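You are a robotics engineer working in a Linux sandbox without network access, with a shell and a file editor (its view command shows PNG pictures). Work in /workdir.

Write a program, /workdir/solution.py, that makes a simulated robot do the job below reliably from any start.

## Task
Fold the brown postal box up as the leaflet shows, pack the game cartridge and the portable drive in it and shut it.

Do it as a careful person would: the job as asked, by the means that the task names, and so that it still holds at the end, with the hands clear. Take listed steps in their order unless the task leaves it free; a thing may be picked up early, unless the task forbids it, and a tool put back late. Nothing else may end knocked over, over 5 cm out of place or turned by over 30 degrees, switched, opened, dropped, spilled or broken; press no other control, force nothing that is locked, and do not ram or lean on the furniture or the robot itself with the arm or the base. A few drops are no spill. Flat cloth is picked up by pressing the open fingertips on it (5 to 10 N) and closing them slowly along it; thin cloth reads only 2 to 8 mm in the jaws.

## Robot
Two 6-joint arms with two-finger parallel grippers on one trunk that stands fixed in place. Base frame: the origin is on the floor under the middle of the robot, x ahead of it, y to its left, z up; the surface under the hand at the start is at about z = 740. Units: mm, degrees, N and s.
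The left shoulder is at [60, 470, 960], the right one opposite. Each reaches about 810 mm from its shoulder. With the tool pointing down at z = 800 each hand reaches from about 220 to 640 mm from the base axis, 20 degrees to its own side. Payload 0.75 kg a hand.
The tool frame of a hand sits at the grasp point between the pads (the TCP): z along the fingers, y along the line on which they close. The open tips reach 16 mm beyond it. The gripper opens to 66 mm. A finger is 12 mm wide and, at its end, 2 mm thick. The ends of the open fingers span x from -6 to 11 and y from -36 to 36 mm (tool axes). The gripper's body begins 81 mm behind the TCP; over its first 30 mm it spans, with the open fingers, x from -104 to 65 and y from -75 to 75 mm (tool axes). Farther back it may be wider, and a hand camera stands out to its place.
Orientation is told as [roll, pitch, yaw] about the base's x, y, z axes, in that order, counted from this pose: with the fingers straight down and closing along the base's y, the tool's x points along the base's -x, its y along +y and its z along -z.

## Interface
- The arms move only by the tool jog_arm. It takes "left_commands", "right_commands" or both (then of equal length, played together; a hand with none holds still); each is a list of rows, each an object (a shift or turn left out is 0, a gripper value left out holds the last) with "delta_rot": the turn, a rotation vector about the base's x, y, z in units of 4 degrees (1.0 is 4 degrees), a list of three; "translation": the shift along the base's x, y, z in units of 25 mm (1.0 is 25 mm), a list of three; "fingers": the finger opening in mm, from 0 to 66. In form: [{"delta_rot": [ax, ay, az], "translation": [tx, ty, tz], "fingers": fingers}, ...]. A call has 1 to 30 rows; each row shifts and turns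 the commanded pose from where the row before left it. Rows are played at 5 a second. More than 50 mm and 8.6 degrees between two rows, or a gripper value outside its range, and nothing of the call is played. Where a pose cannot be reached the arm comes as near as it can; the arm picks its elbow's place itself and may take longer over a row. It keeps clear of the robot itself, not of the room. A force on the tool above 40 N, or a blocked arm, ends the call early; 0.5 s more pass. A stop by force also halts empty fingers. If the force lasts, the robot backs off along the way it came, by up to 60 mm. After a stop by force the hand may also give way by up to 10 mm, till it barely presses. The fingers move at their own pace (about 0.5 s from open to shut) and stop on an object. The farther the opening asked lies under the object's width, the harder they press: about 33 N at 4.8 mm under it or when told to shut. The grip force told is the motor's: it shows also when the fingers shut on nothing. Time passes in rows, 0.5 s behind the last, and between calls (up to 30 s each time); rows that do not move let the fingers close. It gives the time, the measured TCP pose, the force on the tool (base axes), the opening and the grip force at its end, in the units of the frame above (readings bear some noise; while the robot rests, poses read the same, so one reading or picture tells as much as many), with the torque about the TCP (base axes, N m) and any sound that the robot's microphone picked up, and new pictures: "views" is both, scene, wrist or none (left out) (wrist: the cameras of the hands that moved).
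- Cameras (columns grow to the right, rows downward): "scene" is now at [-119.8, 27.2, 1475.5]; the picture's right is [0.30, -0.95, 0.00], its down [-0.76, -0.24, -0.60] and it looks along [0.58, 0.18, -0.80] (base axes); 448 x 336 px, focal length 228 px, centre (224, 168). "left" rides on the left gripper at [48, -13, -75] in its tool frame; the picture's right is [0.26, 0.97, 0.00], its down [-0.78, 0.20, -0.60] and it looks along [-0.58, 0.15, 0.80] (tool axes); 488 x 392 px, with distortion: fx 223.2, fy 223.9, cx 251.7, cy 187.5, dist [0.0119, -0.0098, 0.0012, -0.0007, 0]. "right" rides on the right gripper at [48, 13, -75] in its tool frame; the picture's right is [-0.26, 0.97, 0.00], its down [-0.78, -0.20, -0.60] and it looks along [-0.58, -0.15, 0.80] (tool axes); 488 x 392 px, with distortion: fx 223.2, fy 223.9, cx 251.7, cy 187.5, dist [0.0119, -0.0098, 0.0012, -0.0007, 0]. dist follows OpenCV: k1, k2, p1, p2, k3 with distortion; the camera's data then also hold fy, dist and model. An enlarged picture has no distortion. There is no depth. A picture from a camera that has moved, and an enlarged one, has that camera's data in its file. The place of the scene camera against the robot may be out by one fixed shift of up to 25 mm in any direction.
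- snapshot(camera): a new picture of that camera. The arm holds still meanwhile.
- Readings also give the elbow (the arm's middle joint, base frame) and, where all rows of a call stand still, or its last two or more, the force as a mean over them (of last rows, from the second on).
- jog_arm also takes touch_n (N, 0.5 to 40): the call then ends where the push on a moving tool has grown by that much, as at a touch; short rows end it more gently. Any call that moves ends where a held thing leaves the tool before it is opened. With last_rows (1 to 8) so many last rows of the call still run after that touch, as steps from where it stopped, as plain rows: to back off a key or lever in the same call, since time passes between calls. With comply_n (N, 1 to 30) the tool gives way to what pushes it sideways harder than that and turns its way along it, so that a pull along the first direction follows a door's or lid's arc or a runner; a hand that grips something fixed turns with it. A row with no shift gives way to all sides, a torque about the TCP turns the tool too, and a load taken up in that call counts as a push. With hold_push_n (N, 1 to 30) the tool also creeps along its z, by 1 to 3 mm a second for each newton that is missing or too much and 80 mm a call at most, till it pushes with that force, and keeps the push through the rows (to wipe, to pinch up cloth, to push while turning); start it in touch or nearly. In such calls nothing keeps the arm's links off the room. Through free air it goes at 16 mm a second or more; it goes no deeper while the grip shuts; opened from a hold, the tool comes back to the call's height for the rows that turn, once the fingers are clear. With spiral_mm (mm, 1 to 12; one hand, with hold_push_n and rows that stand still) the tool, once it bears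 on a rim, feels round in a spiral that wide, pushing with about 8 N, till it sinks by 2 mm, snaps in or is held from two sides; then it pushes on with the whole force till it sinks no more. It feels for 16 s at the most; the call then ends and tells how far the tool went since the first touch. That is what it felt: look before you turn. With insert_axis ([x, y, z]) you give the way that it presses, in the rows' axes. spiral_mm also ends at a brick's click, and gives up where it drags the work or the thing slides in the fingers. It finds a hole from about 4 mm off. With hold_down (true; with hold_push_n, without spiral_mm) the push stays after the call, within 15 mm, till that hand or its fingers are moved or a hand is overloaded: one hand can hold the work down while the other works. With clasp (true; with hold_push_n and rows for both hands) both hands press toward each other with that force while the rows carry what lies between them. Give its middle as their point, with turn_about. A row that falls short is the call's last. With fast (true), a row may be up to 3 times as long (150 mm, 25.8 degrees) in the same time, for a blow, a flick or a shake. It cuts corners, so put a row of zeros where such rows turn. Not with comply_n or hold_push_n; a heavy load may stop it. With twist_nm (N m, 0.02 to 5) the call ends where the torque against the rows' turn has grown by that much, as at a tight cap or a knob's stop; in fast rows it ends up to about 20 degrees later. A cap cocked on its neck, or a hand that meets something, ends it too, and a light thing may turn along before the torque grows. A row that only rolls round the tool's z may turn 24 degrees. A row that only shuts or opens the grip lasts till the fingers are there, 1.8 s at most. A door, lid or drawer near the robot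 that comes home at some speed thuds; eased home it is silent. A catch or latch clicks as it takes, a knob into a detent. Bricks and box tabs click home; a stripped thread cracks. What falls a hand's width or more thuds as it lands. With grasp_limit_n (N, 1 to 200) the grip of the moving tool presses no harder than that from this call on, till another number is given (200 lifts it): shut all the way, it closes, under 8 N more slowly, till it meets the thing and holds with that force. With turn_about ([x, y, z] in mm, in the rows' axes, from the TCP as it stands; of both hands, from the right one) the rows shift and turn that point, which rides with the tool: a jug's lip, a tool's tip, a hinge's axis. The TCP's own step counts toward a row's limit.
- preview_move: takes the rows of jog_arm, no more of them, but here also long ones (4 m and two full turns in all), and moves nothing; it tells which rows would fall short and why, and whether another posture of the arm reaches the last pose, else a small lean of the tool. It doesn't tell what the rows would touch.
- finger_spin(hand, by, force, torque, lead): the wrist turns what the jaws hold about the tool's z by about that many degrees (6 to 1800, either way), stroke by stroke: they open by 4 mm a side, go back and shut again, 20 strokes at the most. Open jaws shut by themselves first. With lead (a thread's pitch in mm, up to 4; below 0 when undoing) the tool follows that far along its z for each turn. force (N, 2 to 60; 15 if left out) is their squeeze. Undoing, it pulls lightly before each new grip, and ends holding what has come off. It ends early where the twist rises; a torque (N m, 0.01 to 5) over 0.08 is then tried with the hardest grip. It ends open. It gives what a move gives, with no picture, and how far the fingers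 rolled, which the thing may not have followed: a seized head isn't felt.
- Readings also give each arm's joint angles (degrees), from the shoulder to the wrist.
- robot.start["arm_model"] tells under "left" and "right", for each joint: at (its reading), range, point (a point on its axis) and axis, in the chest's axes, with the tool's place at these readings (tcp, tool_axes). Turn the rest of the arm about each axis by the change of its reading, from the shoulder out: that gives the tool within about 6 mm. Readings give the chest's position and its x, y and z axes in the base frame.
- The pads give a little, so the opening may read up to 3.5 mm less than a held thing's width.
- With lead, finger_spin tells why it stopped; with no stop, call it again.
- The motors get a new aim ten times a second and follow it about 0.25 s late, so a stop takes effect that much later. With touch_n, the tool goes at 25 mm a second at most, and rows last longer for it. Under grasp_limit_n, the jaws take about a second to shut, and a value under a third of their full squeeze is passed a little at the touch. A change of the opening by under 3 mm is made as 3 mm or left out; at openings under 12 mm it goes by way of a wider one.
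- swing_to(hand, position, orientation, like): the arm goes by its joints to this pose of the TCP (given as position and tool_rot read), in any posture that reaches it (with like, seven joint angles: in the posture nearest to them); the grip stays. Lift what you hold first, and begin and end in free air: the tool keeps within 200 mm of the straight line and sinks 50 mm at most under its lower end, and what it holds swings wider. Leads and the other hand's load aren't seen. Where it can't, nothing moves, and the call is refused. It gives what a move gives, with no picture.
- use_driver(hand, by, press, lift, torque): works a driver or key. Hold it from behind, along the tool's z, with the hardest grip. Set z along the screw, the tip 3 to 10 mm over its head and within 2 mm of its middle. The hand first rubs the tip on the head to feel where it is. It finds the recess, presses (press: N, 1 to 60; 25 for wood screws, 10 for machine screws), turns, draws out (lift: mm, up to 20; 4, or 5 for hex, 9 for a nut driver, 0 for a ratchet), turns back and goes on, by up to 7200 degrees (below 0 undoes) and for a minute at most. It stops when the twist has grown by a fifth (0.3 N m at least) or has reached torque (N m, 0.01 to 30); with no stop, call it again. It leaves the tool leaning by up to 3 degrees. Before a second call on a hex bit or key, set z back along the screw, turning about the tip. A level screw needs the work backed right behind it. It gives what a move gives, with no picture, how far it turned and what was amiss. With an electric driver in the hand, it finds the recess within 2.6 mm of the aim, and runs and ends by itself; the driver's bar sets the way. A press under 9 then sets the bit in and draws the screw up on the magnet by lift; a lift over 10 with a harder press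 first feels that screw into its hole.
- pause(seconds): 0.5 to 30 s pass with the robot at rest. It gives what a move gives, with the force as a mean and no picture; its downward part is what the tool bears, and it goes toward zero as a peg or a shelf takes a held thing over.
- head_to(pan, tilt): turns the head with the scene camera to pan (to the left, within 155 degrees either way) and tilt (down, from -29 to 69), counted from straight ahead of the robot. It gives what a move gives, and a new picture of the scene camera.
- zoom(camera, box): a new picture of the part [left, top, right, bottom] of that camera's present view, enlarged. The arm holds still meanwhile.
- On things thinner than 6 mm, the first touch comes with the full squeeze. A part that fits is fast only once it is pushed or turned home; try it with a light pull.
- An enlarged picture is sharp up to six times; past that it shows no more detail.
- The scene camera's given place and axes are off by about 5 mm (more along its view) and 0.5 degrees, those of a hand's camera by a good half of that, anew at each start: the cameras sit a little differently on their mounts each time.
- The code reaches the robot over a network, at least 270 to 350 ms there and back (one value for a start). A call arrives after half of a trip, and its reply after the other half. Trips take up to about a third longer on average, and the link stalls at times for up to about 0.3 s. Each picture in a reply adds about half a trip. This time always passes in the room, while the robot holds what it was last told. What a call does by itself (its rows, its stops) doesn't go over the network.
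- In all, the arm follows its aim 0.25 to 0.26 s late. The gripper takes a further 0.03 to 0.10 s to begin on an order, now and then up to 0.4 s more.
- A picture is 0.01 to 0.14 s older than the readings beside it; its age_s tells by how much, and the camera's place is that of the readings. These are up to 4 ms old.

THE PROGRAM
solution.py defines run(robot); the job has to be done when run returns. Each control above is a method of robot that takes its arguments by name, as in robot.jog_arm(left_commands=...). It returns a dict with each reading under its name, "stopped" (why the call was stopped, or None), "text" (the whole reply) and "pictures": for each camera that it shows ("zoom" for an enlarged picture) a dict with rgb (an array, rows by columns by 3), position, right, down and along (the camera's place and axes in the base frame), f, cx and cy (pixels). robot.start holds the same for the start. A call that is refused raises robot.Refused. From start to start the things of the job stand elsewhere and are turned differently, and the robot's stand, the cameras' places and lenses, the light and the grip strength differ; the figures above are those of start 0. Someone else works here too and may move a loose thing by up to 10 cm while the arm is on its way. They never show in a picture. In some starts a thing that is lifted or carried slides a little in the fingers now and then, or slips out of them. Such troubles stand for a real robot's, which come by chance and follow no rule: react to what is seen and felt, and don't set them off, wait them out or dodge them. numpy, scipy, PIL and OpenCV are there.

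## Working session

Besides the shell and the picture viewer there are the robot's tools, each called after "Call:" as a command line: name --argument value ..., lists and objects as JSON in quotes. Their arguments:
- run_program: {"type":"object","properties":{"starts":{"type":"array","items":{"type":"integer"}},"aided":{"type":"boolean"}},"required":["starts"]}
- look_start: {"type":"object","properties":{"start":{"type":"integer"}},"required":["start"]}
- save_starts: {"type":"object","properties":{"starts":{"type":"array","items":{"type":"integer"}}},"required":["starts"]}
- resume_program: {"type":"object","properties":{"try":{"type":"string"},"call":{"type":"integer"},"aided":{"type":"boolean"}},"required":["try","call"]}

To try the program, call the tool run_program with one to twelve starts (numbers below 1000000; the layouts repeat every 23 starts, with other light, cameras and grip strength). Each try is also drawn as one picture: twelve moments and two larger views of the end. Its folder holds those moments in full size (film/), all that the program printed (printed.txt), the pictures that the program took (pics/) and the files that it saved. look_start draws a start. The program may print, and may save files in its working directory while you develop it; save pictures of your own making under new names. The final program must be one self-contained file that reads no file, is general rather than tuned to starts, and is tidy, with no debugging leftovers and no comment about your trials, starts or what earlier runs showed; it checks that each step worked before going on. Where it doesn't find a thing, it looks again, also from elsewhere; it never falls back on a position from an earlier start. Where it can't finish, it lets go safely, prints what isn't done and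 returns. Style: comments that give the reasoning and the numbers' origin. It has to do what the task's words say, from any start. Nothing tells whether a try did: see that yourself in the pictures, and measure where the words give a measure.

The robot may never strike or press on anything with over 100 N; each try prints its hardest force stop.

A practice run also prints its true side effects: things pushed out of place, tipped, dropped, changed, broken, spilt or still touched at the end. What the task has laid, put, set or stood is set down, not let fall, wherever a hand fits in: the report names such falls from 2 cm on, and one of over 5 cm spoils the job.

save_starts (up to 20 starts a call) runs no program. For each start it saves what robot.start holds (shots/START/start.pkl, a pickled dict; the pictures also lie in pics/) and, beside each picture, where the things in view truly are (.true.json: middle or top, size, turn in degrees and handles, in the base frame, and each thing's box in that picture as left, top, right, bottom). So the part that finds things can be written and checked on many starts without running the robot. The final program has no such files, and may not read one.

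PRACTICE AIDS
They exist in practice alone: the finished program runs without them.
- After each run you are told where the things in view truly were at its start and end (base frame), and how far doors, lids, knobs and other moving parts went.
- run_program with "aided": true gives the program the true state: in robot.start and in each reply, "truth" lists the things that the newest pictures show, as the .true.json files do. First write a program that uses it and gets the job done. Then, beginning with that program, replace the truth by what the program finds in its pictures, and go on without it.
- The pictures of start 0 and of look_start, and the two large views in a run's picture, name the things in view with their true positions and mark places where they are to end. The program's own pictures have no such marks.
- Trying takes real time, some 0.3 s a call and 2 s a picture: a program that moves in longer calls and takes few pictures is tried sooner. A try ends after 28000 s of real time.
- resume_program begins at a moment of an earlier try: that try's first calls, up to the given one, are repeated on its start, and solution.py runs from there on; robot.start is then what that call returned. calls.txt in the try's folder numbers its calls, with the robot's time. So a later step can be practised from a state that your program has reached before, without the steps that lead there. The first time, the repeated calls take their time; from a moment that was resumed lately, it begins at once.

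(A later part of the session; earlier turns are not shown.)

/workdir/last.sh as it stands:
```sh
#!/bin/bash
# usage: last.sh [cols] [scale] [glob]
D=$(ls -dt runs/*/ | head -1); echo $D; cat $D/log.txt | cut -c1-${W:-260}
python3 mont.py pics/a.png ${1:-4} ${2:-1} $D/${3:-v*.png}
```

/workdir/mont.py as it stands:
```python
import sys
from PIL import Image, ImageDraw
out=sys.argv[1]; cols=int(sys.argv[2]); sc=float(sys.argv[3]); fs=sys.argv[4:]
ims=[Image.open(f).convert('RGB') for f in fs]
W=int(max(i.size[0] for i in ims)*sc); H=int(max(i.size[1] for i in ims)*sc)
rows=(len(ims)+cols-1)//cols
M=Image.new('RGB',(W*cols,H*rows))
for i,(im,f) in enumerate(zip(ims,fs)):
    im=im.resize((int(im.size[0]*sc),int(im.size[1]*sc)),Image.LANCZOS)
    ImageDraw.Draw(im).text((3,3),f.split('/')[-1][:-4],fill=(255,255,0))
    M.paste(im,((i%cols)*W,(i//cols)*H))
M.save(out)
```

Call:
resume_program --try "032_start20" --call 49 --aided true

```text
start 20: the program ran to its end; ended at 121 s after 15 calls; force stops 0; side effects: parcel is still touched; picture: runs/035_start20/film.png
truly, at the start (base frame, mm): brown postal box middle [403.0, 299.0, 741.0], turned 0.0 degrees; game cartridge middle [425.0, 71.0, 748.0], turned 82.0 degrees; brown postal box inside top [403.0, 301.0, 743.0], turned 0.0 degrees; portable drive middle [379.0, -37.0, 748.0], turned 175.0 degrees; video lead middle [310.0, -130.0, 743.0]; brown postal box inner wall middle [402.0, 156.0, 741.0], turned to 0.0 degrees (shut 90.0, open 0.0); brown postal box back wall middle [403.0, 387.0, 741.0], turned to -0.0 degrees (shut 90.0, open 0.0); brown postal box left front ear middle [292.0, 209.0, 741.0], turned to -0.0 degrees (shut 90.0, open 0.0); brown postal box lid middle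 [404.0, 470.0, 741.0], turned to -0.0 degrees (shut 90.0, open 0.0); brown postal box left back ear middle [293.0, 387.0, 741.0], turned to 0.0 degrees (shut 90.0, open 0.0); brown postal box left lid wing middle [304.0, 473.0, 741.0], turned to 0.0 degrees (shut 90.0, open 0.0); brown postal box wall top middle [402.0, 183.0, 741.0], turned to -0.0 degrees (shut 90.0, open 0.0); video plug middle [430.0, -102.0, 745.0], turned -90.0 degrees; brown postal box front wall middle [403.0, 211.0, 741.0], turned to -0.0 degrees (shut 90.0, open 0.0); brown postal box left side middle [292.0, 299.0, 741.0], turned to -0.0 degrees (shut 90.0, open 0.0); brown postal box lid flap middle [404.0, 549.0, 741.0], turned to 0.0 degrees (shut 90.0, open 0.0)
truly, at the end (base frame, mm): brown postal box middle [418.0, 299.0, 741.0], turned -1.0 degrees; game cartridge middle [425.0, 71.0, 748.0], turned 82.0 degrees; brown postal box inside top [418.0, 300.0, 743.0], turned -1.0 degrees; portable drive middle [379.0, -37.0, 748.0], turned 175.0 degrees; brown postal box right side middle [528.0, 296.0, 741.0], turned to 0.1 degrees (shut 90.0, open 0.0); brown postal box right front ear middle [526.0, 207.0, 742.0], turned to 0.1 degrees (shut 90.0, open 0.0); brown postal box right back ear middle [530.0, 384.0, 741.0], turned to 0.1 degrees (shut 90.0, open 0.0); brown postal box front wall middle [416.0, 210.0, 742.0], turned to 0.1 degrees (shut 90.0, open 0.0); brown postal box back wall middle [419.0, 387.0, 741.0], turned to 0.1 degrees (shut 90.0, open 0.0); brown postal box wall top middle [415.0, 183.0, 742.0], turned to 0.0 degrees (shut 90.0, open 0.0); brown postal box inner wall middle [415.0, 156.0, 742.0], turned to 0.0 degrees (shut 90.0, open 0.0); brown postal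 box right lid wing middle [521.0, 471.0, 742.0], turned to 0.0 degrees (shut 90.0, open 0.0); brown postal box left side middle [328.0, 301.0, 765.0], turned to 83.0 degrees (shut 90.0, open 0.0); brown postal box lid middle [421.0, 470.0, 742.0], turned to -0.1 degrees (shut 90.0, open 0.0); brown postal box left front ear middle [326.0, 211.0, 765.0], turned to -1.1 degrees (shut 90.0, open 0.0); brown postal box left back ear middle [330.0, 388.0, 765.0], turned to -1.1 degrees (shut 90.0, open 0.0)
truly, parts that move: brown postal box inner wall turns from 90 (shut) to 0 (open) degrees: 0 at the start, 0 to 0 on the way, 0 at the end; brown postal box back wall turns from 90 (shut) to 0 (open) degrees: -0 at the start, -0 to 0.1 on the way, 0.1 at the end; brown postal box left front ear turns from 90 (shut) to 0 (open) degrees: -0 at the start, -1.1 to -0 on the way, -1.1 at the end; brown postal box lid turns from 90 (shut) to 0 (open) degrees: -0 at the start, -0.1 to -0 on the way, -0.1 at the end; brown postal box left back ear turns from 90 (shut) to 0 (open) degrees: 0 at the start, -1.1 to 0 on the way, -1.1 at the end; brown postal box left lid wing turns from 90 (shut) to 0 (open) degrees: 0 at the start, 0 to 0 on the way, 0 at the end; brown postal box wall top turns from 90 (shut) to 0 (open) degrees: -0 at the start, -0 to -0 on the way, 0 at the end; brown postal box front wall turns from 90 (shut) to 0 (open) degrees: -0 at the start, -0 to 0.1 on the way, 0.1 at the end
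```

```bash
cd /workdir && ./last.sh 4 0.7 'z*.png' | grep -v see
```

```text
runs/035_start20/
[52]    lift A -11.9,3.0 B 48.7,2.0 ln -1.0 F 10,17 g 60.6 7.9 (418,299,741,-2,t0) side+=1.9 
[52] [0.18, 0.9, -0.47]
[54]    lift A -11.7,3.2 B 48.8,4.1 ln 0.9 F 10,18 g 60.6 8.2 (418,299,741,-1,t0) side+=4.3 
[54] [0.11, 0.91, -0.36]
[56]    lift A -11.8,3.2 B 48.5,6.2 ln 2.8 F 10,17 g 60.4 7.2 (418,299,741,-1,t0) side+=6.9 
[56] [0.16, 0.82, -0.39]
[58]    lift A -12.0,3.4 B 48.2,8.3 ln 4.7 F 11,16 g 60.4 7.4 (418,299,741,-1,t0) side+=9.3 
[58] [0.17, 0.83, -0.26]
[60]    lift A -11.9,3.3 B 48.0,9.4 ln 5.8 F 11,16 g 60.2 7.2 (418,299,741,-1,t0) side+=10.6 
[60] [0.13, 0.8, -0.36]
[62]    lift A -12.1,3.3 B 47.6,10.4 ln 6.8 F 12,18 g 60.2 7.0 (418,299,741,-1,t0) side+=11.8 
[62] [0.21, 0.79, -0.28]
[64]    lift A -12.4,3.2 B 31.6,8.4 ln 6.8 F 0,23 g 44.3 1.1 (418,299,741,-1,t0) side+=0.1 
[64] [0.08, 0.58, -0.17]
```

View /workdir/pics/a.png

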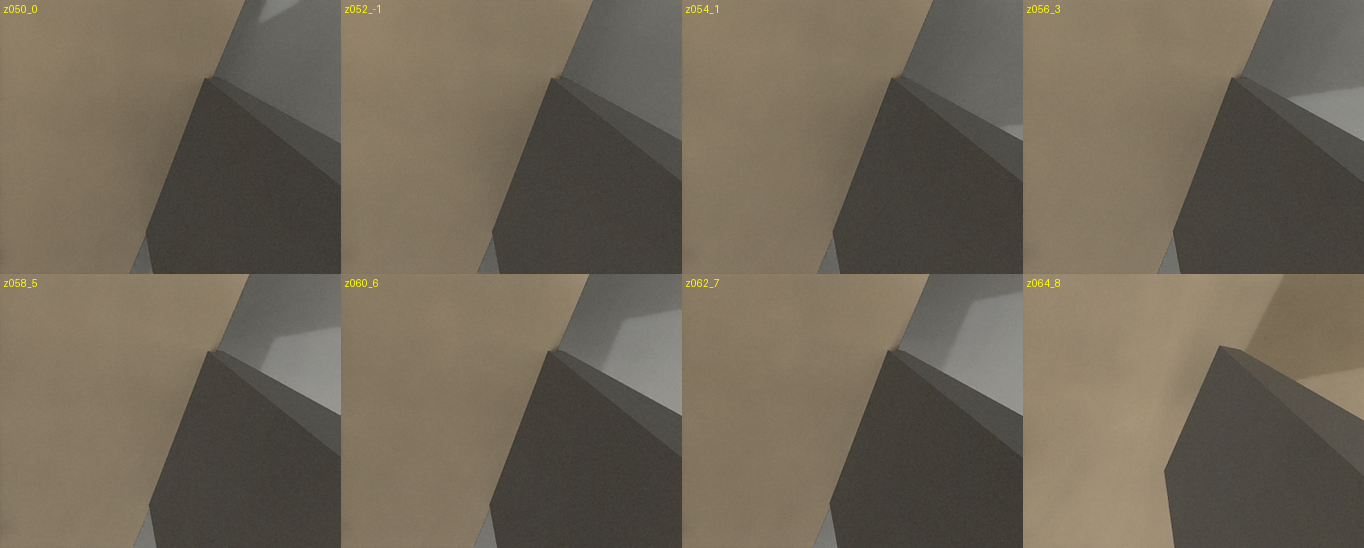

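```bash
cd /workdir && ls && wc -l dev/*.py && cat dev/fold.py
```

```text
build.py
cal20.pkl
dev
feas.py
geo.py
last.sh
log.txt
mont.py
pics
runs
shots
solution.py
start0
t.py
tab.py
   41 dev/base.py
  133 dev/ctl.py
   13 dev/dbg.py
   99 dev/devtools.py
   24 dev/e1.py
   20 dev/e2.py
   22 dev/e3.py
   70 dev/fold.py
   32 dev/kin.py
   10 dev/p1.py
   22 dev/p2.py
   29 dev/u.py
  242 dev/vis.py
  757 total
SPRING=21.0
WIDE=(40,25,14,8,4,3)
def sind(a): return np.sin(np.radians(a))
def cosd(a): return np.cos(np.radians(a))
class Crease:
    """Hand poses across a flat-lying crease: u runs outward over the panel, z up from the table."""
    def __init__(s,box,name,along,length,flip=1,tilt=0):
        Rs,ps=box.frames(); k=IDX[name]; j=PARENT[k]
        s.name,s.along,s.length,s.flip,s.tilt=name,along,length,flip,tilt
        a=Rs[j]@AXIS[k]; s.a=unit(a*[1,1,0]); s.u=np.cross(UP,s.a)
        s.o=Rs[j]@(PIVOT[k]+abs(AXIS[k])*along)+ps[j]; s.o[2]=TABLE
    def at(s,box): return Crease(box,s.name,s.along,s.length,s.flip,s.tilt)
    def pose(s,u,z,lean,opening,press=None,inward=0,share=0):
        c=s.u*cosd(lean)+UP*sind(lean); R=tool_axes(rotv(c*s.tilt)@(s.u*sind(lean)-UP*cosd(lean)),c*s.flip)
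        low=-4.75*np.sign(R[2,0])*min(1,abs(s.tilt)/3); foot=s.o+s.u*(u-2.8)+UP*z
        p=foot-R@(TIP+[low,-s.flip*(opening/2+2.8),0])
        return (p,R) if press is None else (p,R,-UP*press-s.u*inward,foot+c*opening*share)
    def local(s,P): return np.array([(P-s.o)@s.u,P[2]-TABLE])
    def opening_for(s,u,angle,lean):
        e=np.array([s.length*cosd(angle)+HALF_T*sind(angle),s.length*sind(angle)-HALF_T*cosd(angle)+HALF_T])-[u-2.8,2.5]
        return e@[cosd(lean),sind(lean)]-2.8-0.0875*max(0,e@[-sind(lean),cosd(lean)])
FLOOR=2.5
def best_crease(hand,box,name,along,length):
    options=[Crease(box,name,along,length,f,t) for f in (1,-1) for t in (0,-12,12,-22,22)]
    score=[min(hand.ease([c.pose(-18,FLOOR,a,g) for a,g in ((-3,64),(15,60),(30,55),(45,45),(45,10))]),15)-abs(c.tilt)/4 for c in options]
    c=options[int(np.argmax(score))]; log(name,'flip',c.flip,'tilt',c.tilt,'ease',max(score)); return c
def let_go(rig,c,u0,lean,height):
    L=rig.left; gs=np.linspace(L.opening,66,int((66-L.opening)/7)+3)[1:]
    rig.follow(L,[c.pose(u0,FLOOR,lean,g,8) for g in gs]+[c.pose(u0,FLOOR,lean,66,8)],list(gs)+[66],learn=False,grasp_limit_n=200,views='wrist'); tips(c,'open')
    rig.follow(L,[c.pose(u0,4+height*t,lean*(1-t*t),66) for t in np.linspace(0.1,1,10)],learn=False)
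def prise(rig,box,c,reach):
    L=rig.left; name,length=c.name,c.length; g0=length+reach+3; u0=-reach; N=14
    rig.swing(L,*c.pose(u0,90,-5,g0),grip=g0); rig.sync(L)
    rig.line(L,*c.pose(u0,27,-5,g0),step=15); box=see(rig,box,{name:5},'above'); c=c.at(box)
    for z in (17,10): rig.line(L,*c.pose(u0,z,-5,g0),step=4)
    rig.follow(L,[c.pose(u0,z,-5,g0,f,0,1) for z,f in ((7,0),(5,2),(5,6))],learn=False); tips(c,'table'); table=L.tip(c.flip)[2]
    rig.follow(L,[c.pose(u0,z,a,g0,f) for z,a,f in ((7,-3,0),(5,0,0),(FLOOR,0,2),(FLOOR,0,8))],learn=False); tips(c,'floor'); floor=L.tip(-c.flip)[2]
    level=-np.degrees((floor-table)/L.opening); log('level',level)
    rig.follow(L,[c.pose(u0,z,level,g0,f,0,0.35) for z,f in ((5,0),(FLOOR,0),(FLOOR,3),(FLOOR,N/2),(FLOOR,N))],learn=False); tips(c,'press')
    u0=c.local(L.tip(-c.flip))[0]; span=length-u0
    rig.follow(L,[c.pose(u0,FLOOR,level,span,N,0,0.3)]*3,[span-8]*3,learn=False,grasp_limit_n=8); tips(c,'close')
    short=lambda a:span-np.sqrt(length**2-(u0*sind(a))**2)+u0*cosd(a)+2*a/45
    leans=level+(45-level)*np.linspace(0,1,25)[1:]**1.5
    ff=np.mean([L.false_force(c.pose(u0,FLOOR,a,span),c.pose(u0,FLOOR,a+1,span))[2] for a in leans[::4]])
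    share=np.interp(leans,[level,level+1.5],[0.3,0]); load=np.interp(share,[0,0.3],[np.clip(22-ff,12,18),N])
    rig.follow(L,[c.pose(u0,FLOOR,a,span-short(a),f,1,k) for a,f,k in zip(leans,load,share)],[span-18]*len(leans),learn=False,views='wrist'); tips(c,'lift')
    rig.call('pause',seconds=4); let_go(rig,c,u0,45,42); box[name]=27
    return see(rig,box,{name:10},'prised')
def fold_over(rig,box,c,end_gap,hold,most=30):
    L=rig.left; name,length=c.name,c.length; c=c.at(box); t=box[name]
    E=lambda t:np.array([length*cosd(t)+1.5*sind(t)-u0,length*sind(t)-1.5*cosd(t)-1.5])
    u0=max(length*cosd(t)+1.5*sind(t)+3-66,-most)
    for z in (E(t)[1]+10,8): rig.line(L,*c.pose(u0,z,0,66),step=8); tips(c,'down')
    rig.follow(L,[c.pose(u0,z,0,66,f) for z,f in ((5,0),(FLOOR,0),(FLOOR,3),(FLOOR,6),(FLOOR,10))],learn=False); tips(c,'press')
    u0=c.local(L.tip(-c.flip))[0]; g=E(t)[0]-0.0875*E(t)[1]
    rig.follow(L,[c.pose(u0,FLOOR,0,g,10)]*3,[g-4]*3,learn=False,grasp_limit_n=7)
    leans=np.linspace(0,45,11)[1:]; gs=g-(g-38)*(leans/45)**1.4
    rig.follow(L,[c.pose(u0,FLOOR,a,g,10,1) for a,g in zip(leans,gs)],gs-3*(1-leans/45),learn=False,views='wrist'); tips(c,'lean')
    for part in np.linspace(38,end_gap,9)[1:].reshape(2,-1):
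        rig.follow(L,[c.pose(u0,FLOOR,45,g,10,1) for g in part],part,learn=False,views='wrist'); tips(c,'shut')
    rig.call('pause',seconds=hold); let_go(rig,c,u0,45,55); box[name]=80
    return see(rig,box,{name:10},'folded')
def pinch_pose(c,angle,radius,offset=0):
    d=c.u*cosd(angle)+UP*sind(angle); n=np.cross(c.a,d); R=tool_axes(rotv(n*c.tilt)@-d,n*c.flip)
    return tcp_for(c.o+UP*HALF_T+d*radius+n*offset,R),R
def push_pose(c,angle,radius,tool,opening):
    """The outer finger's tip on the outer face of the panel."""
    d=c.u*cosd(angle)+UP*sind(angle); n=np.cross(c.a,d)
    dt=c.u*cosd(tool)+UP*sind(tool); nt=np.cross(c.a,dt); R=tool_axes(rotv(nt*c.tilt)@-dt,nt*c.flip)
    return tcp_for(c.o+UP*HALF_T+d*radius-n*HALF_T,R,-c.flip,opening),R
```

```bash
cd /workdir && cat dev/ctl.py
```

```text
FRICTION=np.array([0.25,0.55,0.42,0.1,0.1,0.15])
LOWER=np.array([-175,-104,2,-175,-105,-175.]); UPPER_END=np.array([175,70,178,175,126,175.]); UP=np.array([0,0,1.])
STIFFNESS=np.array([0.9,4.6,4.2,0.18,0.65,0.18])
TIP=np.array([3.2,0,16.])
class Halted(Exception): pass
def tool_axes(point,close):
    z=unit(point); y=unit(np.asarray(close,float)-z*(z@close)); return np.c_[np.cross(y,z),y,z]
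def tcp_for(tip,R,side=0,opening=0):
    return np.asarray(tip,float)-R@(TIP+[0,side*opening/2,0])
def blend(a,b,t):
    return a[0]+t*(b[0]-a[0]),rotv(t*turn_between(a[1],b[1]))@a[1]
class Hand:
    def __init__(s,name,reply):
        s.name=name; s.offset=np.zeros(6); s.shift=np.zeros(3); s.local=np.zeros(6); s.mount=nominal_mount(name)
        s.read(reply); s.cmd=s.told; s.bias=np.array([0,-0.8,-0.3,0,0,0]); s.sense=np.zeros(6); s.goal=s.q.copy(); s.grip=66.
    def read(s,reply):
        s.told=np.array(reply[s.name+'_position'],float),from_rpy(reply[s.name+'_tool_rot'])
        s.q=joints_of(reply,s.name); q=inverse(s.name,*s.told,s.q)
        if abs(q-s.q).max()<0.6: s.q=(s.q+q)/2
        s.opening=reply[s.name+'_gripper_width']; s.force=np.array(reply[s.name+'_ft_force']); s.squeeze=reply[s.name+'_gripper_force']
    def pose_at(s,q):
        p,R,_,_=forward(s.name,q+s.offset); return p+s.shift+s.local[:3],rotv(s.local[3:])@R
    @property
    def pose(s): return s.pose_at(s.q)
    def tip(s,side=0):
        p,R=s.pose; return p+R@(TIP+[0,side*s.opening/2,0])
    def joints_for(s,p,R,near=None):
        near=s.q if near is None else near
        return inverse(s.name,p-s.shift-s.local[:3],rotv(-s.local[3:])@R,near+s.offset)-s.offset
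    def path(s,poses):
        qs=[]; q=np.array([0,20,100,0,60,0.])
        for i,(p,R,*_) in enumerate(poses):
            q=s.joints_for(p,R,q)
            if q[4]<0: q=(q*[1,1,1,1,-1,1]+[0,0,0,180,0,180]+180)%360-180
            if np.linalg.norm(s.pose_at(q)[0]-p)>0.5: q=q*np.nan
            qs.append(q)
        return np.array(qs)
    def ease(s,poses):
        qs=s.path(poses)
        if np.isnan(qs).any() or (len(qs)>1 and abs(np.diff(qs[:,[3,5]],axis=0)).max()>150): return -99
        return min((qs-LOWER).min(),(UPPER_END-qs).min(),qs[:,4].min()-15,qs[:,2].min()-20)
    def spring(s,q,force,at):
        J=arm_jacobian(s.name,q+s.offset); F=np.asarray(force,float)
        return (J[:3].T@F*180/np.pi+J[3:].T@np.cross(at-s.pose_at(q)[0],F))/1000/STIFFNESS
    def false_force(s,a,b):
        qa,qb=s.path([a,b]); J=arm_jacobian(s.name,qa)*np.r_[[180/np.pi/1000]*3,1,1,1][:,None]
        return -np.linalg.solve(J.T,FRICTION*STIFFNESS*np.sign(qb-qa))[:3]
    def rows(s,qs,grips):
        rows=[]; prev=s.q
        for q,g in zip(qs,grips):
            s.sense=np.clip(s.sense+(q-prev)/0.1,-1,1) if rows else np.clip(s.sense+np.sign(q-prev)*np.maximum(abs(q-prev)-0.06,0)/0.08,-1,1); prev=q
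            p,R,_,_=forward(s.name,q+s.bias+FRICTION*s.sense)
            d,w=p-s.cmd[0],turn_between(s.cmd[1],R); k=min(1,49/(np.linalg.norm(d)+1e-9),8.5/(np.linalg.norm(w)+1e-9)); d,w=d*k,w*k
            s.cmd=(s.cmd[0]+d,rotv(w)@s.cmd[1]); row={'translation':(d/25).tolist(),'delta_rot':(w/4).tolist()}
            if g is not None: row['fingers']=s.grip=float(np.clip(g,0,66))
            rows.append(row)
        s.goal=prev
        return rows
    def learn(s,gain=0.5):
        s.bias=np.clip(s.bias+gain*np.clip(s.goal-s.q,-1,1),-2.5,2.5)
class Rig:
    def __init__(s,robot):
        s.robot=robot; s.calls=0; s.hands={n:Hand(n,robot.start) for n in('left','right')}; s.left,s.right=s.hands['left'],s.hands['right']; s.last=robot.start
    def call(s,name,**k):
        r=getattr(s.robot,name)(**k); s.calls+=1
        if 'left_position' in r:
            for h in s.hands.values(): h.read(r)
            s.last=r
        return r
    def play(s,hand,qs,grips=None,learn=True,**k):
        grips=[None]*len(qs) if grips is None else list(grips)
        for i in range(0,len(qs),30):
            final=i+30>=len(qs)
            r=s.call('jog_arm',**{hand.name+'_commands':hand.rows(qs[i:i+30],grips[i:i+30])},**{a:b for a,b in k.items() if final or a!='views'})
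            trouble=r['stopped'] or next((f'{a}: {b}' for a,b in r.items() if 'out of reach' in a),None)
            if trouble:
                hand.cmd=hand.told; hand.sense[:]=0; raise Halted(trouble)
            if learn: hand.learn()
        return r
    def follow(s,hand,poses,grips=None,**k):
        qs=[]; q=hand.q
        for p,R,*push in poses:
            q=hand.joints_for(p,R,q); qs.append(q+hand.spring(q,*push) if push else q)
        return s.play(hand,qs,grips,**k)
    def line(s,hand,p,R=None,grip=None,step=25,turn=6,**k):
        a=hand.pose; b=(np.asarray(p,float),a[1] if R is None else R)
        n=int(max(np.linalg.norm(b[0]-a[0])/step,np.linalg.norm(turn_between(a[1],b[1]))/turn))+1
        return s.follow(hand,[blend(a,b,(i+1)/n) for i in range(n)],[grip]*n,**k)
    def swing(s,hand,p,R,grip=None,**k):
        q=hand.path([(np.asarray(p,float),R)])[0]; n=1
        while True:
            qs=np.linspace(hand.q,q,n+1); P=[forward(hand.name,x)[:2] for x in qs]
            if all(np.linalg.norm(b[0]-a[0])<36 and np.linalg.norm(turn_between(a[1],b[1]))<7.2 for a,b in zip(P,P[1:])): break
            n+=1
        return s.play(hand,qs[1:],[grip]*n,**k)
    def sync(s,hand):
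        p,R=hand.cmd; q=hand.q.copy()
        if hand.name=='left': q[[0,3,5]]*=-1
        s.call('swing_to',hand=hand.name,position=p.tolist(),orientation=Rot.from_matrix(R@DOWN.T).as_euler('xyz',degrees=True).tolist(),like=np.insert(q,2,0).tolist())
    def settle(s,hand,p,R,tol=1.0,tries=3):
        for _ in range(tries):
            if np.linalg.norm(hand.pose[0]-p)<tol: break
            s.follow(hand,[(p,R)])
    def wrist_view(s,hand,reply=None):
        reply=reply or s.call('snapshot',camera=hand.name)
        v=View(reply['pictures'][hand.name]); p,R=hand.pose
        v.p,v.R,v.anchor=p+R@hand.mount[0],R@hand.mount[1],p.copy(); hide_fingers(v,p,R,hand.opening)
        return v
    def calibrate(s,hand,box,poses,free_box):
        seen=[]
        for p,R in poses:
            s.swing(hand,p,R,grip=66); r=s.call('snapshot',camera=hand.name)
            if not seen:
                *hand.mount,quality,_=calibrate_mount(hand.name,r['pictures'][hand.name],hand.opening)
            v=s.wrist_view(hand,r); first=not seen
            _,info=fit([v],box,np.zeros(6),np.zeros(len(NAMES)),[12,12,12,4,4,4] if first else [4,4,4,2,2,2],(45,30,18,10,5,3) if first else (20,10,5,3))
            seen.append((hand.q.copy(),v.anchor,v.R@hand.mount[1].T,np.hypot(info['sd'][-6:],[.4,.4,.4,.15,.15,.15])))
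            x=np.r_[hand.offset,hand.shift]; prior=np.array([1,1,1,2.5,2.5,2.5,15,15,15.])
            for _ in range(3):
                H=np.diag(1/prior**2); g=-x/prior**2
                for q,p,R,sd in seen:
                    pf,Rf,_,_=forward(hand.name,q+x[:6]); J=np.c_[arm_jacobian(hand.name,q+x[:6]),np.eye(6)[:,:3]]/sd[:,None]
                    e=np.r_[p-pf-x[6:],turn_between(Rf,R)]/sd; H+=J.T@J; g+=J.T@e
                x=x+np.linalg.solve(H,g)
            hand.offset,hand.shift=x[:6],x[6:]
            hand.local[:]=0; log('cal',hand.name,info['n'],info['share'],x,e*sd)
    def look(s,hand,box,box_sd=(2,2,1),q_sd=None,radii=(14,8,4,3),cam_sd=(1,1,1,.4,.4,.4),tag=''):
        v=s.wrist_view(hand); qs=np.zeros(len(NAMES))
        for n,sd in (q_sd or {}).items(): qs[IDX[n]]=sd
        new,info=fit([v],box,[box_sd[0],box_sd[1],0,0,0,box_sd[2]],qs,cam_sd,radii)
        hand.local+=info['x'][-6:]
        show(tag,v,new,info); s.info=info
        return new
```

```bash
cd /workdir && cat dev/devtools.py dev/p1.py build.py last.sh dev/kin.py dev/dbg.py
```

```text
import pickle,base64,zlib,time
np.set_printoptions(suppress=True,precision=1,linewidth=200)
RIG=None; REC=[]; _LOG=open('log.txt','w')
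def _fmt(a): return '%.2f'%a if isinstance(a,(float,np.floating)) else str(a)
def log(*a): print('[%d]'%(RIG.calls if RIG else 0),*[_fmt(x) for x in a],file=_LOG,flush=True)
def say(*a): log(*a); print('[%d]'%(RIG.calls if RIG else 0),*[_fmt(x) for x in a])
def angles(box): return ' '.join('%s=%.0f'%(n.replace(' ','_'),a) for n,a in zip(NAMES,box.q) if abs(a)>0.5)
def truth(r=None):
    r=r or RIG.lastpic; T=r.get('truth') or []
    if isinstance(T,dict): T=T.get('things',[])
    return ' '.join(('%s=%.1f'%(t['name'][17:].replace(' ','_'),t['now']) if 'now' in t else 'box=%s,%.0f,tilt%s'%([int(c) for c in t['centre']],t['yaw'],t.get('tilt'))) for t in T if t['name'].startswith('brown') and (abs(t.get('now',0))>0.6 or t['name']=='brown postal box'))
def show(tag,v,box,info):
    cv2.imwrite('v%03d_%s.png'%(RIG.calls,tag),draw(v,box,1)[...,::-1])
    log('see',tag,info['n'],info['share'],box.p[:2],box.yaw,angles(box),'cam',info['x'][-6:],'| T',truth())
class Spy:
    def __init__(s,robot): s._r=robot; s.start=robot.start; s.Refused=robot.Refused
    def __getattr__(s,n):
        f=getattr(s._r,n)
        def g(**k):
            r=f(**k)
            if RIG and 'left_position' in r:
                REC.append((n,k,{a:b for a,b in r.items() if a not in('pictures','truth','text')},{h:RIG.hands[h].cmd for h in RIG.hands})); pickle.dump(REC,open('rec.pkl','wb'))
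            if r.get('pictures') and RIG: RIG.lastpic={'truth':r.get('truth')}
            for a in r:
                if 'sound' in a or 'hear' in a or 'micro' in a: log('SOUND',a,r[a])
            return r
        return g
def checkpoint(name,**extra):
    d={k:v for k,v in RIG.__dict__.items() if k not in('robot','last','info')}
    enc=lambda o:('H',o.__dict__) if isinstance(o,Hand) else ('B',o.__dict__) if isinstance(o,Box) else o
    d={k:enc(v) for k,v in d.items() if k!='hands'}
    pickle.dump((d,{k:enc(v) for k,v in extra.items()}),open('ck_%s.pkl'%name,'wb')); log('CHECKPOINT',name,RIG.calls)
def restore(rig,blob):
    d,extra=pickle.loads(zlib.decompress(base64.b64decode(blob)))
    def dec(o):
        if isinstance(o,tuple) and len(o)==2 and isinstance(o[0],str) and o[0] in 'HB' and isinstance(o[1],dict):
            x=object.__new__(Hand if o[0]=='H' else Box); x.__dict__.update(o[1]); return x
        return o
    rig.__dict__.update({k:dec(v) for k,v in d.items()}); rig.hands={'left':rig.left,'right':rig.right}
    return {k:dec(v) for k,v in extra.items()}
def rep(h,box,tag=''):
    p,R=h.pose; loc=lambda P:box.R.T@(P-[*box.p[:2],TABLE])
    log(tag,h.name,'tip-',loc(h.tip(-1)),'tip+',loc(h.tip(1)),'z',(box.R.T@R[:,2]).round(2).tolist(),'err',p-h.pose_at(h.goal)[0],'F',h.force,'g',h.opening,h.squeeze)
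def spy(P,half=50,tag='',cam='right'):
    if getattr(RIG,'spyview',None) is None or RIG.spyview[0]!=cam:
        pic=RIG.call('snapshot',camera=cam)['pictures'][cam]; v=View(pic); RIG.spyview=(cam,v.p,v.R,v.f,v.c,v.size)
    _,p,R,f,c,size=RIG.spyview; d=(np.array(P,float)-p)@R; u,w=np.clip(d[:2]/d[2]*f+c,[half,half*.8],size-[half,half*.8])
    r=RIG.call('zoom',camera=cam,box=[int(u-half),int(w-half*.8),int(u+half),int(w+half*.8)])
    im=r['pictures']['zoom']['rgb']; cv2.imwrite('z%03d_%s.png'%(RIG.calls,tag),(255*(np.array(im)/255)**0.7).astype(np.uint8)[::-1,::-1,::-1]); log('spy',tag,truth())
TN={'left side':'side-','right side':'side+','left front ear':'front ear-','right front ear':'front ear+','left back ear':'back ear-','right back ear':'back ear+','front wall':'front','wall top':'top','inner wall':'inner','back wall':'back','lid':'lid','left lid wing':'wing-','right lid wing':'wing+','lid flap':'flap'}
def true_box(box,cam='left'):
    if cam: RIG.call('snapshot',camera=cam)
    T=RIG.lastpic['truth']; T=T.get('things',[]) if isinstance(T,dict) else T; box=box.copy()
    for t in T:
        if t['name']=='brown postal box': box.p[:2]=t['centre'][:2]; box.R=rotv([0,0,t['yaw']])
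        elif t['name'][17:] in TN and 'now' in t: box[TN[t['name'][17:]]]=t['now']
    return box
def see(rig,box,free,tag,sd=2,radii=(14,8,4,3)):
    hand=rig.left; r=rig.call('snapshot',camera='left'); t=true_box(box,None)
    pickle.dump(dict(pic=r['pictures']['left'],hand=dict(hand.__dict__),prior=box.__dict__,true=t.__dict__,free=free),open('s%03d_%s.pkl'%(rig.calls,tag),'wb'))
    v=rig.wrist_view(hand,r); new,info=fit([v],t,[sd,sd,0,0,0,sd/3],np.zeros(len(NAMES)),(1,1,1,.4,.4,.4),radii)
    hand.local+=info['x'][-6:]; show(tag,v,new,info); return new
def brief(*names):
    T=RIG.lastpic['truth'] or []; T=T.get('things',[]) if isinstance(T,dict) else T; out=''
    for t in T:
        if t['name']=='brown postal box': out+='(%d,%d,%d,%d,t%d) '%(*t['centre'],t['yaw'],t['tilt'])
        elif 'now' in t and TN.get(t['name'][17:]) in names: out+='%s=%.1f '%(TN[t['name'][17:]],t['now'])
    return out
WATCH=[]
def tips(c,tag):
    L=RIG.left; p,R=L.pose; f=lambda v:'%.1f,%.1f'%tuple(v)
    log('  ',tag,'A',f(c.local(L.tip(-c.flip))),'B',f(c.local(L.tip(c.flip))),'ln %.1f'%np.degrees(np.arcsin(c.flip*R[2,1])),'F %.0f,%.0f'%(L.force@c.u,L.force[2]),'g %.1f %.1f'%(L.opening,L.squeeze),brief(c.name,*WATCH))
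def truth(r=None):
    T=RIG.lastpic['truth'] or []; T=T.get('things',[]) if isinstance(T,dict) else T
    return brief(*[TN[t['name'][17:]] for t in T if 'now' in t and t['name'][17:] in TN and abs(t['now'])>2])
def show(tag,v,box,info):
    cv2.imwrite('v%03d_%s.png'%(RIG.calls,tag),draw(v,box,1)[...,::-1])
    log('see',tag,info['n'],info['share'],box.p[:2],'%.1f'%box.yaw,'| T',truth())
def mini(rig,box,name,along,length,reach,flip,tilt,S,inward=1,N=14,level=-2.3):
    L=rig.left; c=Crease(box,name,along,length,flip,tilt); g0=length+reach+3; u0=-reach
    rig.swing(L,*c.pose(u0,27,level,g0),grip=g0,grasp_limit_n=200); box=see(rig,box,{name:5},'above'); c=c.at(box)
    for z in (17,9): rig.line(L,*c.pose(u0,z,level,g0),step=4)
    rig.follow(L,[c.pose(u0,z,level,g0,f,0,0.35) for z,f in ((5,0),(FLOOR,0),(FLOOR,3),(FLOOR,N/2),(FLOOR,N))],learn=False)
    u0=c.local(L.tip(-c.flip))[0]; span=length-u0
    rig.follow(L,[c.pose(u0,FLOOR,level,span,N,0,0.3)]*3,[span-8]*3,learn=False,grasp_limit_n=S); gs=[L.opening]; b0=c.local(L.tip(c.flip))
    a0=level
    for a in (4,10,16,22):
        leans=np.linspace(a0,a,5)[1:]; a0=a
        rig.follow(L,[c.pose(u0,FLOOR,x,span-(x/17)**2,N,inward,np.interp(x,[level,level+1.5],[0.3,0])) for x in leans],[span-12]*4,learn=False); gs.append(L.opening)
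        if L.opening<span-8: break
    log('MINI',name,'flip',flip,'tilt',tilt,'S',S,'in',inward,'B',b0,np.array(gs),'HELD' if L.opening>span-8 else 'lost')
    if L.opening>span-8:
        rig.follow(L,[c.pose(u0,FLOOR,x,span,N,inward) for x in np.linspace(a0,level,7)[1:]],learn=False); a0=level
    rig.follow(L,[c.pose(u0,z,x,L.opening) for z,x in ((6,a0),(15,a0*.7),(27,a0*.3),(35,0))],[None,None,66,66],learn=False,grasp_limit_n=200)
    return box
def closeup(P,half=36,tag=''):
    L=RIG.left; p,R=L.pose; d=(np.array(P,float)-p-R@L.mount[0])@(R@L.mount[1]); u,w=d[:2]/d[2]*223.5+(251.7,187.5)
    r=RIG.call('zoom',camera='left',box=[int(u-half),int(w-half*.8),int(u+half),int(w+half*.8)])
    im=r['pictures']['zoom']['rgb']; cv2.imwrite('z%03d_%s.png'%(RIG.calls,tag),(255*(np.array(im)/255)**0.6).astype(np.uint8)[:,:,::-1])
def run(robot):
    global RIG
    robot=Spy(robot); RIG=rig=Rig(robot)
    ex=restore(rig,CK); box=ex['box']; u0=ex['u0']; L=rig.left; name='side+'; length=48.1; N=14
    c=Crease(box,name,0,48.1,1,12); span=length-u0
    short=lambda a:span-np.sqrt(length**2-(u0*sind(a))**2)+u0*cosd(a)+2*a/45
    closeup(L.tip(1),25,'0')
    for a in (-1,1,3,5,6,7,8,9,10,12,14):
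        rig.follow(L,[c.pose(u0,FLOOR,a,span-short(a),N,1,np.interp(a,[-2.5,-1],[0.3,0]))],[span-18],learn=False); closeup(L.tip(1),25,str(a)); tips(c,'lift'); log(rig.last['left_ft_torque'])
        if L.opening<span-14: break
import sys,base64,zlib
main=sys.argv[1]; src=''.join(open(f'dev/{f}.py').read()+'\n' for f in ('vis','kin','ctl','fold','dbg','devtools'))
ck=None
if len(sys.argv)>2:
    import pickle
    raw=open(sys.argv[2],'rb').read(); ck=base64.b64encode(zlib.compress(raw)).decode(); print('resume at call',pickle.loads(raw)[0]['calls'])
open('solution.py','w').write(src+f'CK={ck!r}\n'+open(f'dev/{main}.py').read())
#!/bin/bash
# usage: last.sh [cols] [scale] [glob]
D=$(ls -dt runs/*/ | head -1); echo $D; cat $D/log.txt | cut -c1-${W:-260}
python3 mont.py pics/a.png ${1:-4} ${2:-1} $D/${3:-v*.png}
DOWN=np.diag([-1.,1.,-1.])
def from_rpy(rpy): return Rot.from_euler('xyz',rpy,degrees=True).as_matrix()@DOWN
def turn_between(A,B): return Rot.from_matrix(B@A.T).as_rotvec(degrees=True)
SHOULDER={'left':np.array([60,470,960.]),'right':np.array([60,-470,960.])}
FLANGE=np.array([[0,0,1],[0,1,0],[-1,0,0.]])
UPPER=np.hypot(60,300); FORE=300.; HAND=199.7
def _rx(a): c,s=np.cos(np.radians(a)),np.sin(np.radians(a)); return np.array([[1,0,0],[0,c,-s],[0,s,c]])
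def _ry(a): c,s=np.cos(np.radians(a)),np.sin(np.radians(a)); return np.array([[c,0,s],[0,1,0],[-s,0,c]])
def _rz(a): c,s=np.cos(np.radians(a)),np.sin(np.radians(a)); return np.array([[c,-s,0],[s,c,0],[0,0,1]])
def joints_of(reply,hand):
    q=np.delete(np.array(reply[hand+'_joint angles'],float),2)
    if hand=='left': q[[0,3,5]]*=-1
    return q
def forward(hand,q):
    p=SHOULDER[hand].copy(); R=_rz(q[0]); A=[R[:,2]]; P=[p]
    for turn,ax,a,d in ((_ry,1,q[1],[60,0,300]),(_ry,1,q[2]-90,[200,0,0]),(_rx,0,q[3],[100,0,0]),(_ry,1,q[4],[104.7,0,0]),(_rx,0,q[5],[95,0,0])):
        A.append(R[:,ax]); P.append(p); R=R@turn(a); p=p+R@d
    return p,R@FLANGE,np.array(A),np.array(P)
def arm_jacobian(hand,q):
    p,_,A,P=forward(hand,q); return np.r_[np.cross(A,p-P).T*np.pi/180,A.T]
def inverse(hand,p,R,near):
    w=p-HAND*R[:,2]-SHOULDER[hand]; r=np.hypot(w[0],w[1]); L=min(np.hypot(r,w[2]),UPPER+FORE-0.01)
    q0=np.degrees(np.arctan2(w[1],w[0]))
    lift=np.arctan2(w[2],r)+np.arccos((UPPER**2+L*L-FORE**2)/(2*UPPER*L))
    q1=np.degrees(np.arctan2(300,60)-lift)
    bend=np.degrees(np.arccos((L*L-UPPER**2-FORE**2)/(2*UPPER*FORE)))
    q2=bend+90-np.degrees(np.arctan2(300,60))
    M=(_rz(q0)@_ry(q1+q2-90)).T@R@FLANGE.T
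    q4=np.degrees(np.arccos(np.clip(M[0,0],-1,1))); q3=np.degrees(np.arctan2(M[1,0],-M[2,0])); q5=np.degrees(np.arctan2(M[0,1],M[0,2]))
    options=[np.array([q0,q1,q2,q3,q4,q5]),np.array([q0,q1,q2,q3+180,-q4,q5+180])]
    options=[(q+180)%360-180 for q in options]
    return min(options,key=lambda q:abs(q-near)@[1,1,1,3,1,1])
def draw(v,box,sc=2,found=None):
    im=cv2.resize((255*(v.rgb/255)**0.75).astype(np.uint8),None,fx=sc,fy=sc,interpolation=cv2.INTER_CUBIC).copy()
    cs,_=cv2.findContours(cv2.resize(v.hidden,None,fx=sc,fy=sc,interpolation=cv2.INTER_NEAREST),cv2.RETR_LIST,cv2.CHAIN_APPROX_SIMPLE); cv2.drawContours(im,cs,-1,(90,90,160),1)
    e=edges(v,box)
    if len(e['i']):
        wh,val=find_edges(v,e,3); good=((abs(wh)<1.5)&(val>0)).any(1)
        for uv,g,f in zip(e['uv'],good,e['faint']):
            cv2.circle(im,tuple(np.round((uv*sc-.5)*8).astype(int)),10,((0,255,255) if f else (0,255,0)) if g else ((255,0,255) if f else (255,0,0)),-1,cv2.LINE_AA,3)
    return im
def tile(ims,cols,path):
    H=max(i.shape[0] for i in ims);W=max(i.shape[1] for i in ims); M=np.zeros((H*((len(ims)+cols-1)//cols),W*cols,3),np.uint8)
    for k,i in enumerate(ims): M[k//cols*H:k//cols*H+i.shape[0],k%cols*W:k%cols*W+i.shape[1]]=i
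    cv2.imwrite(path,M[...,::-1])
```

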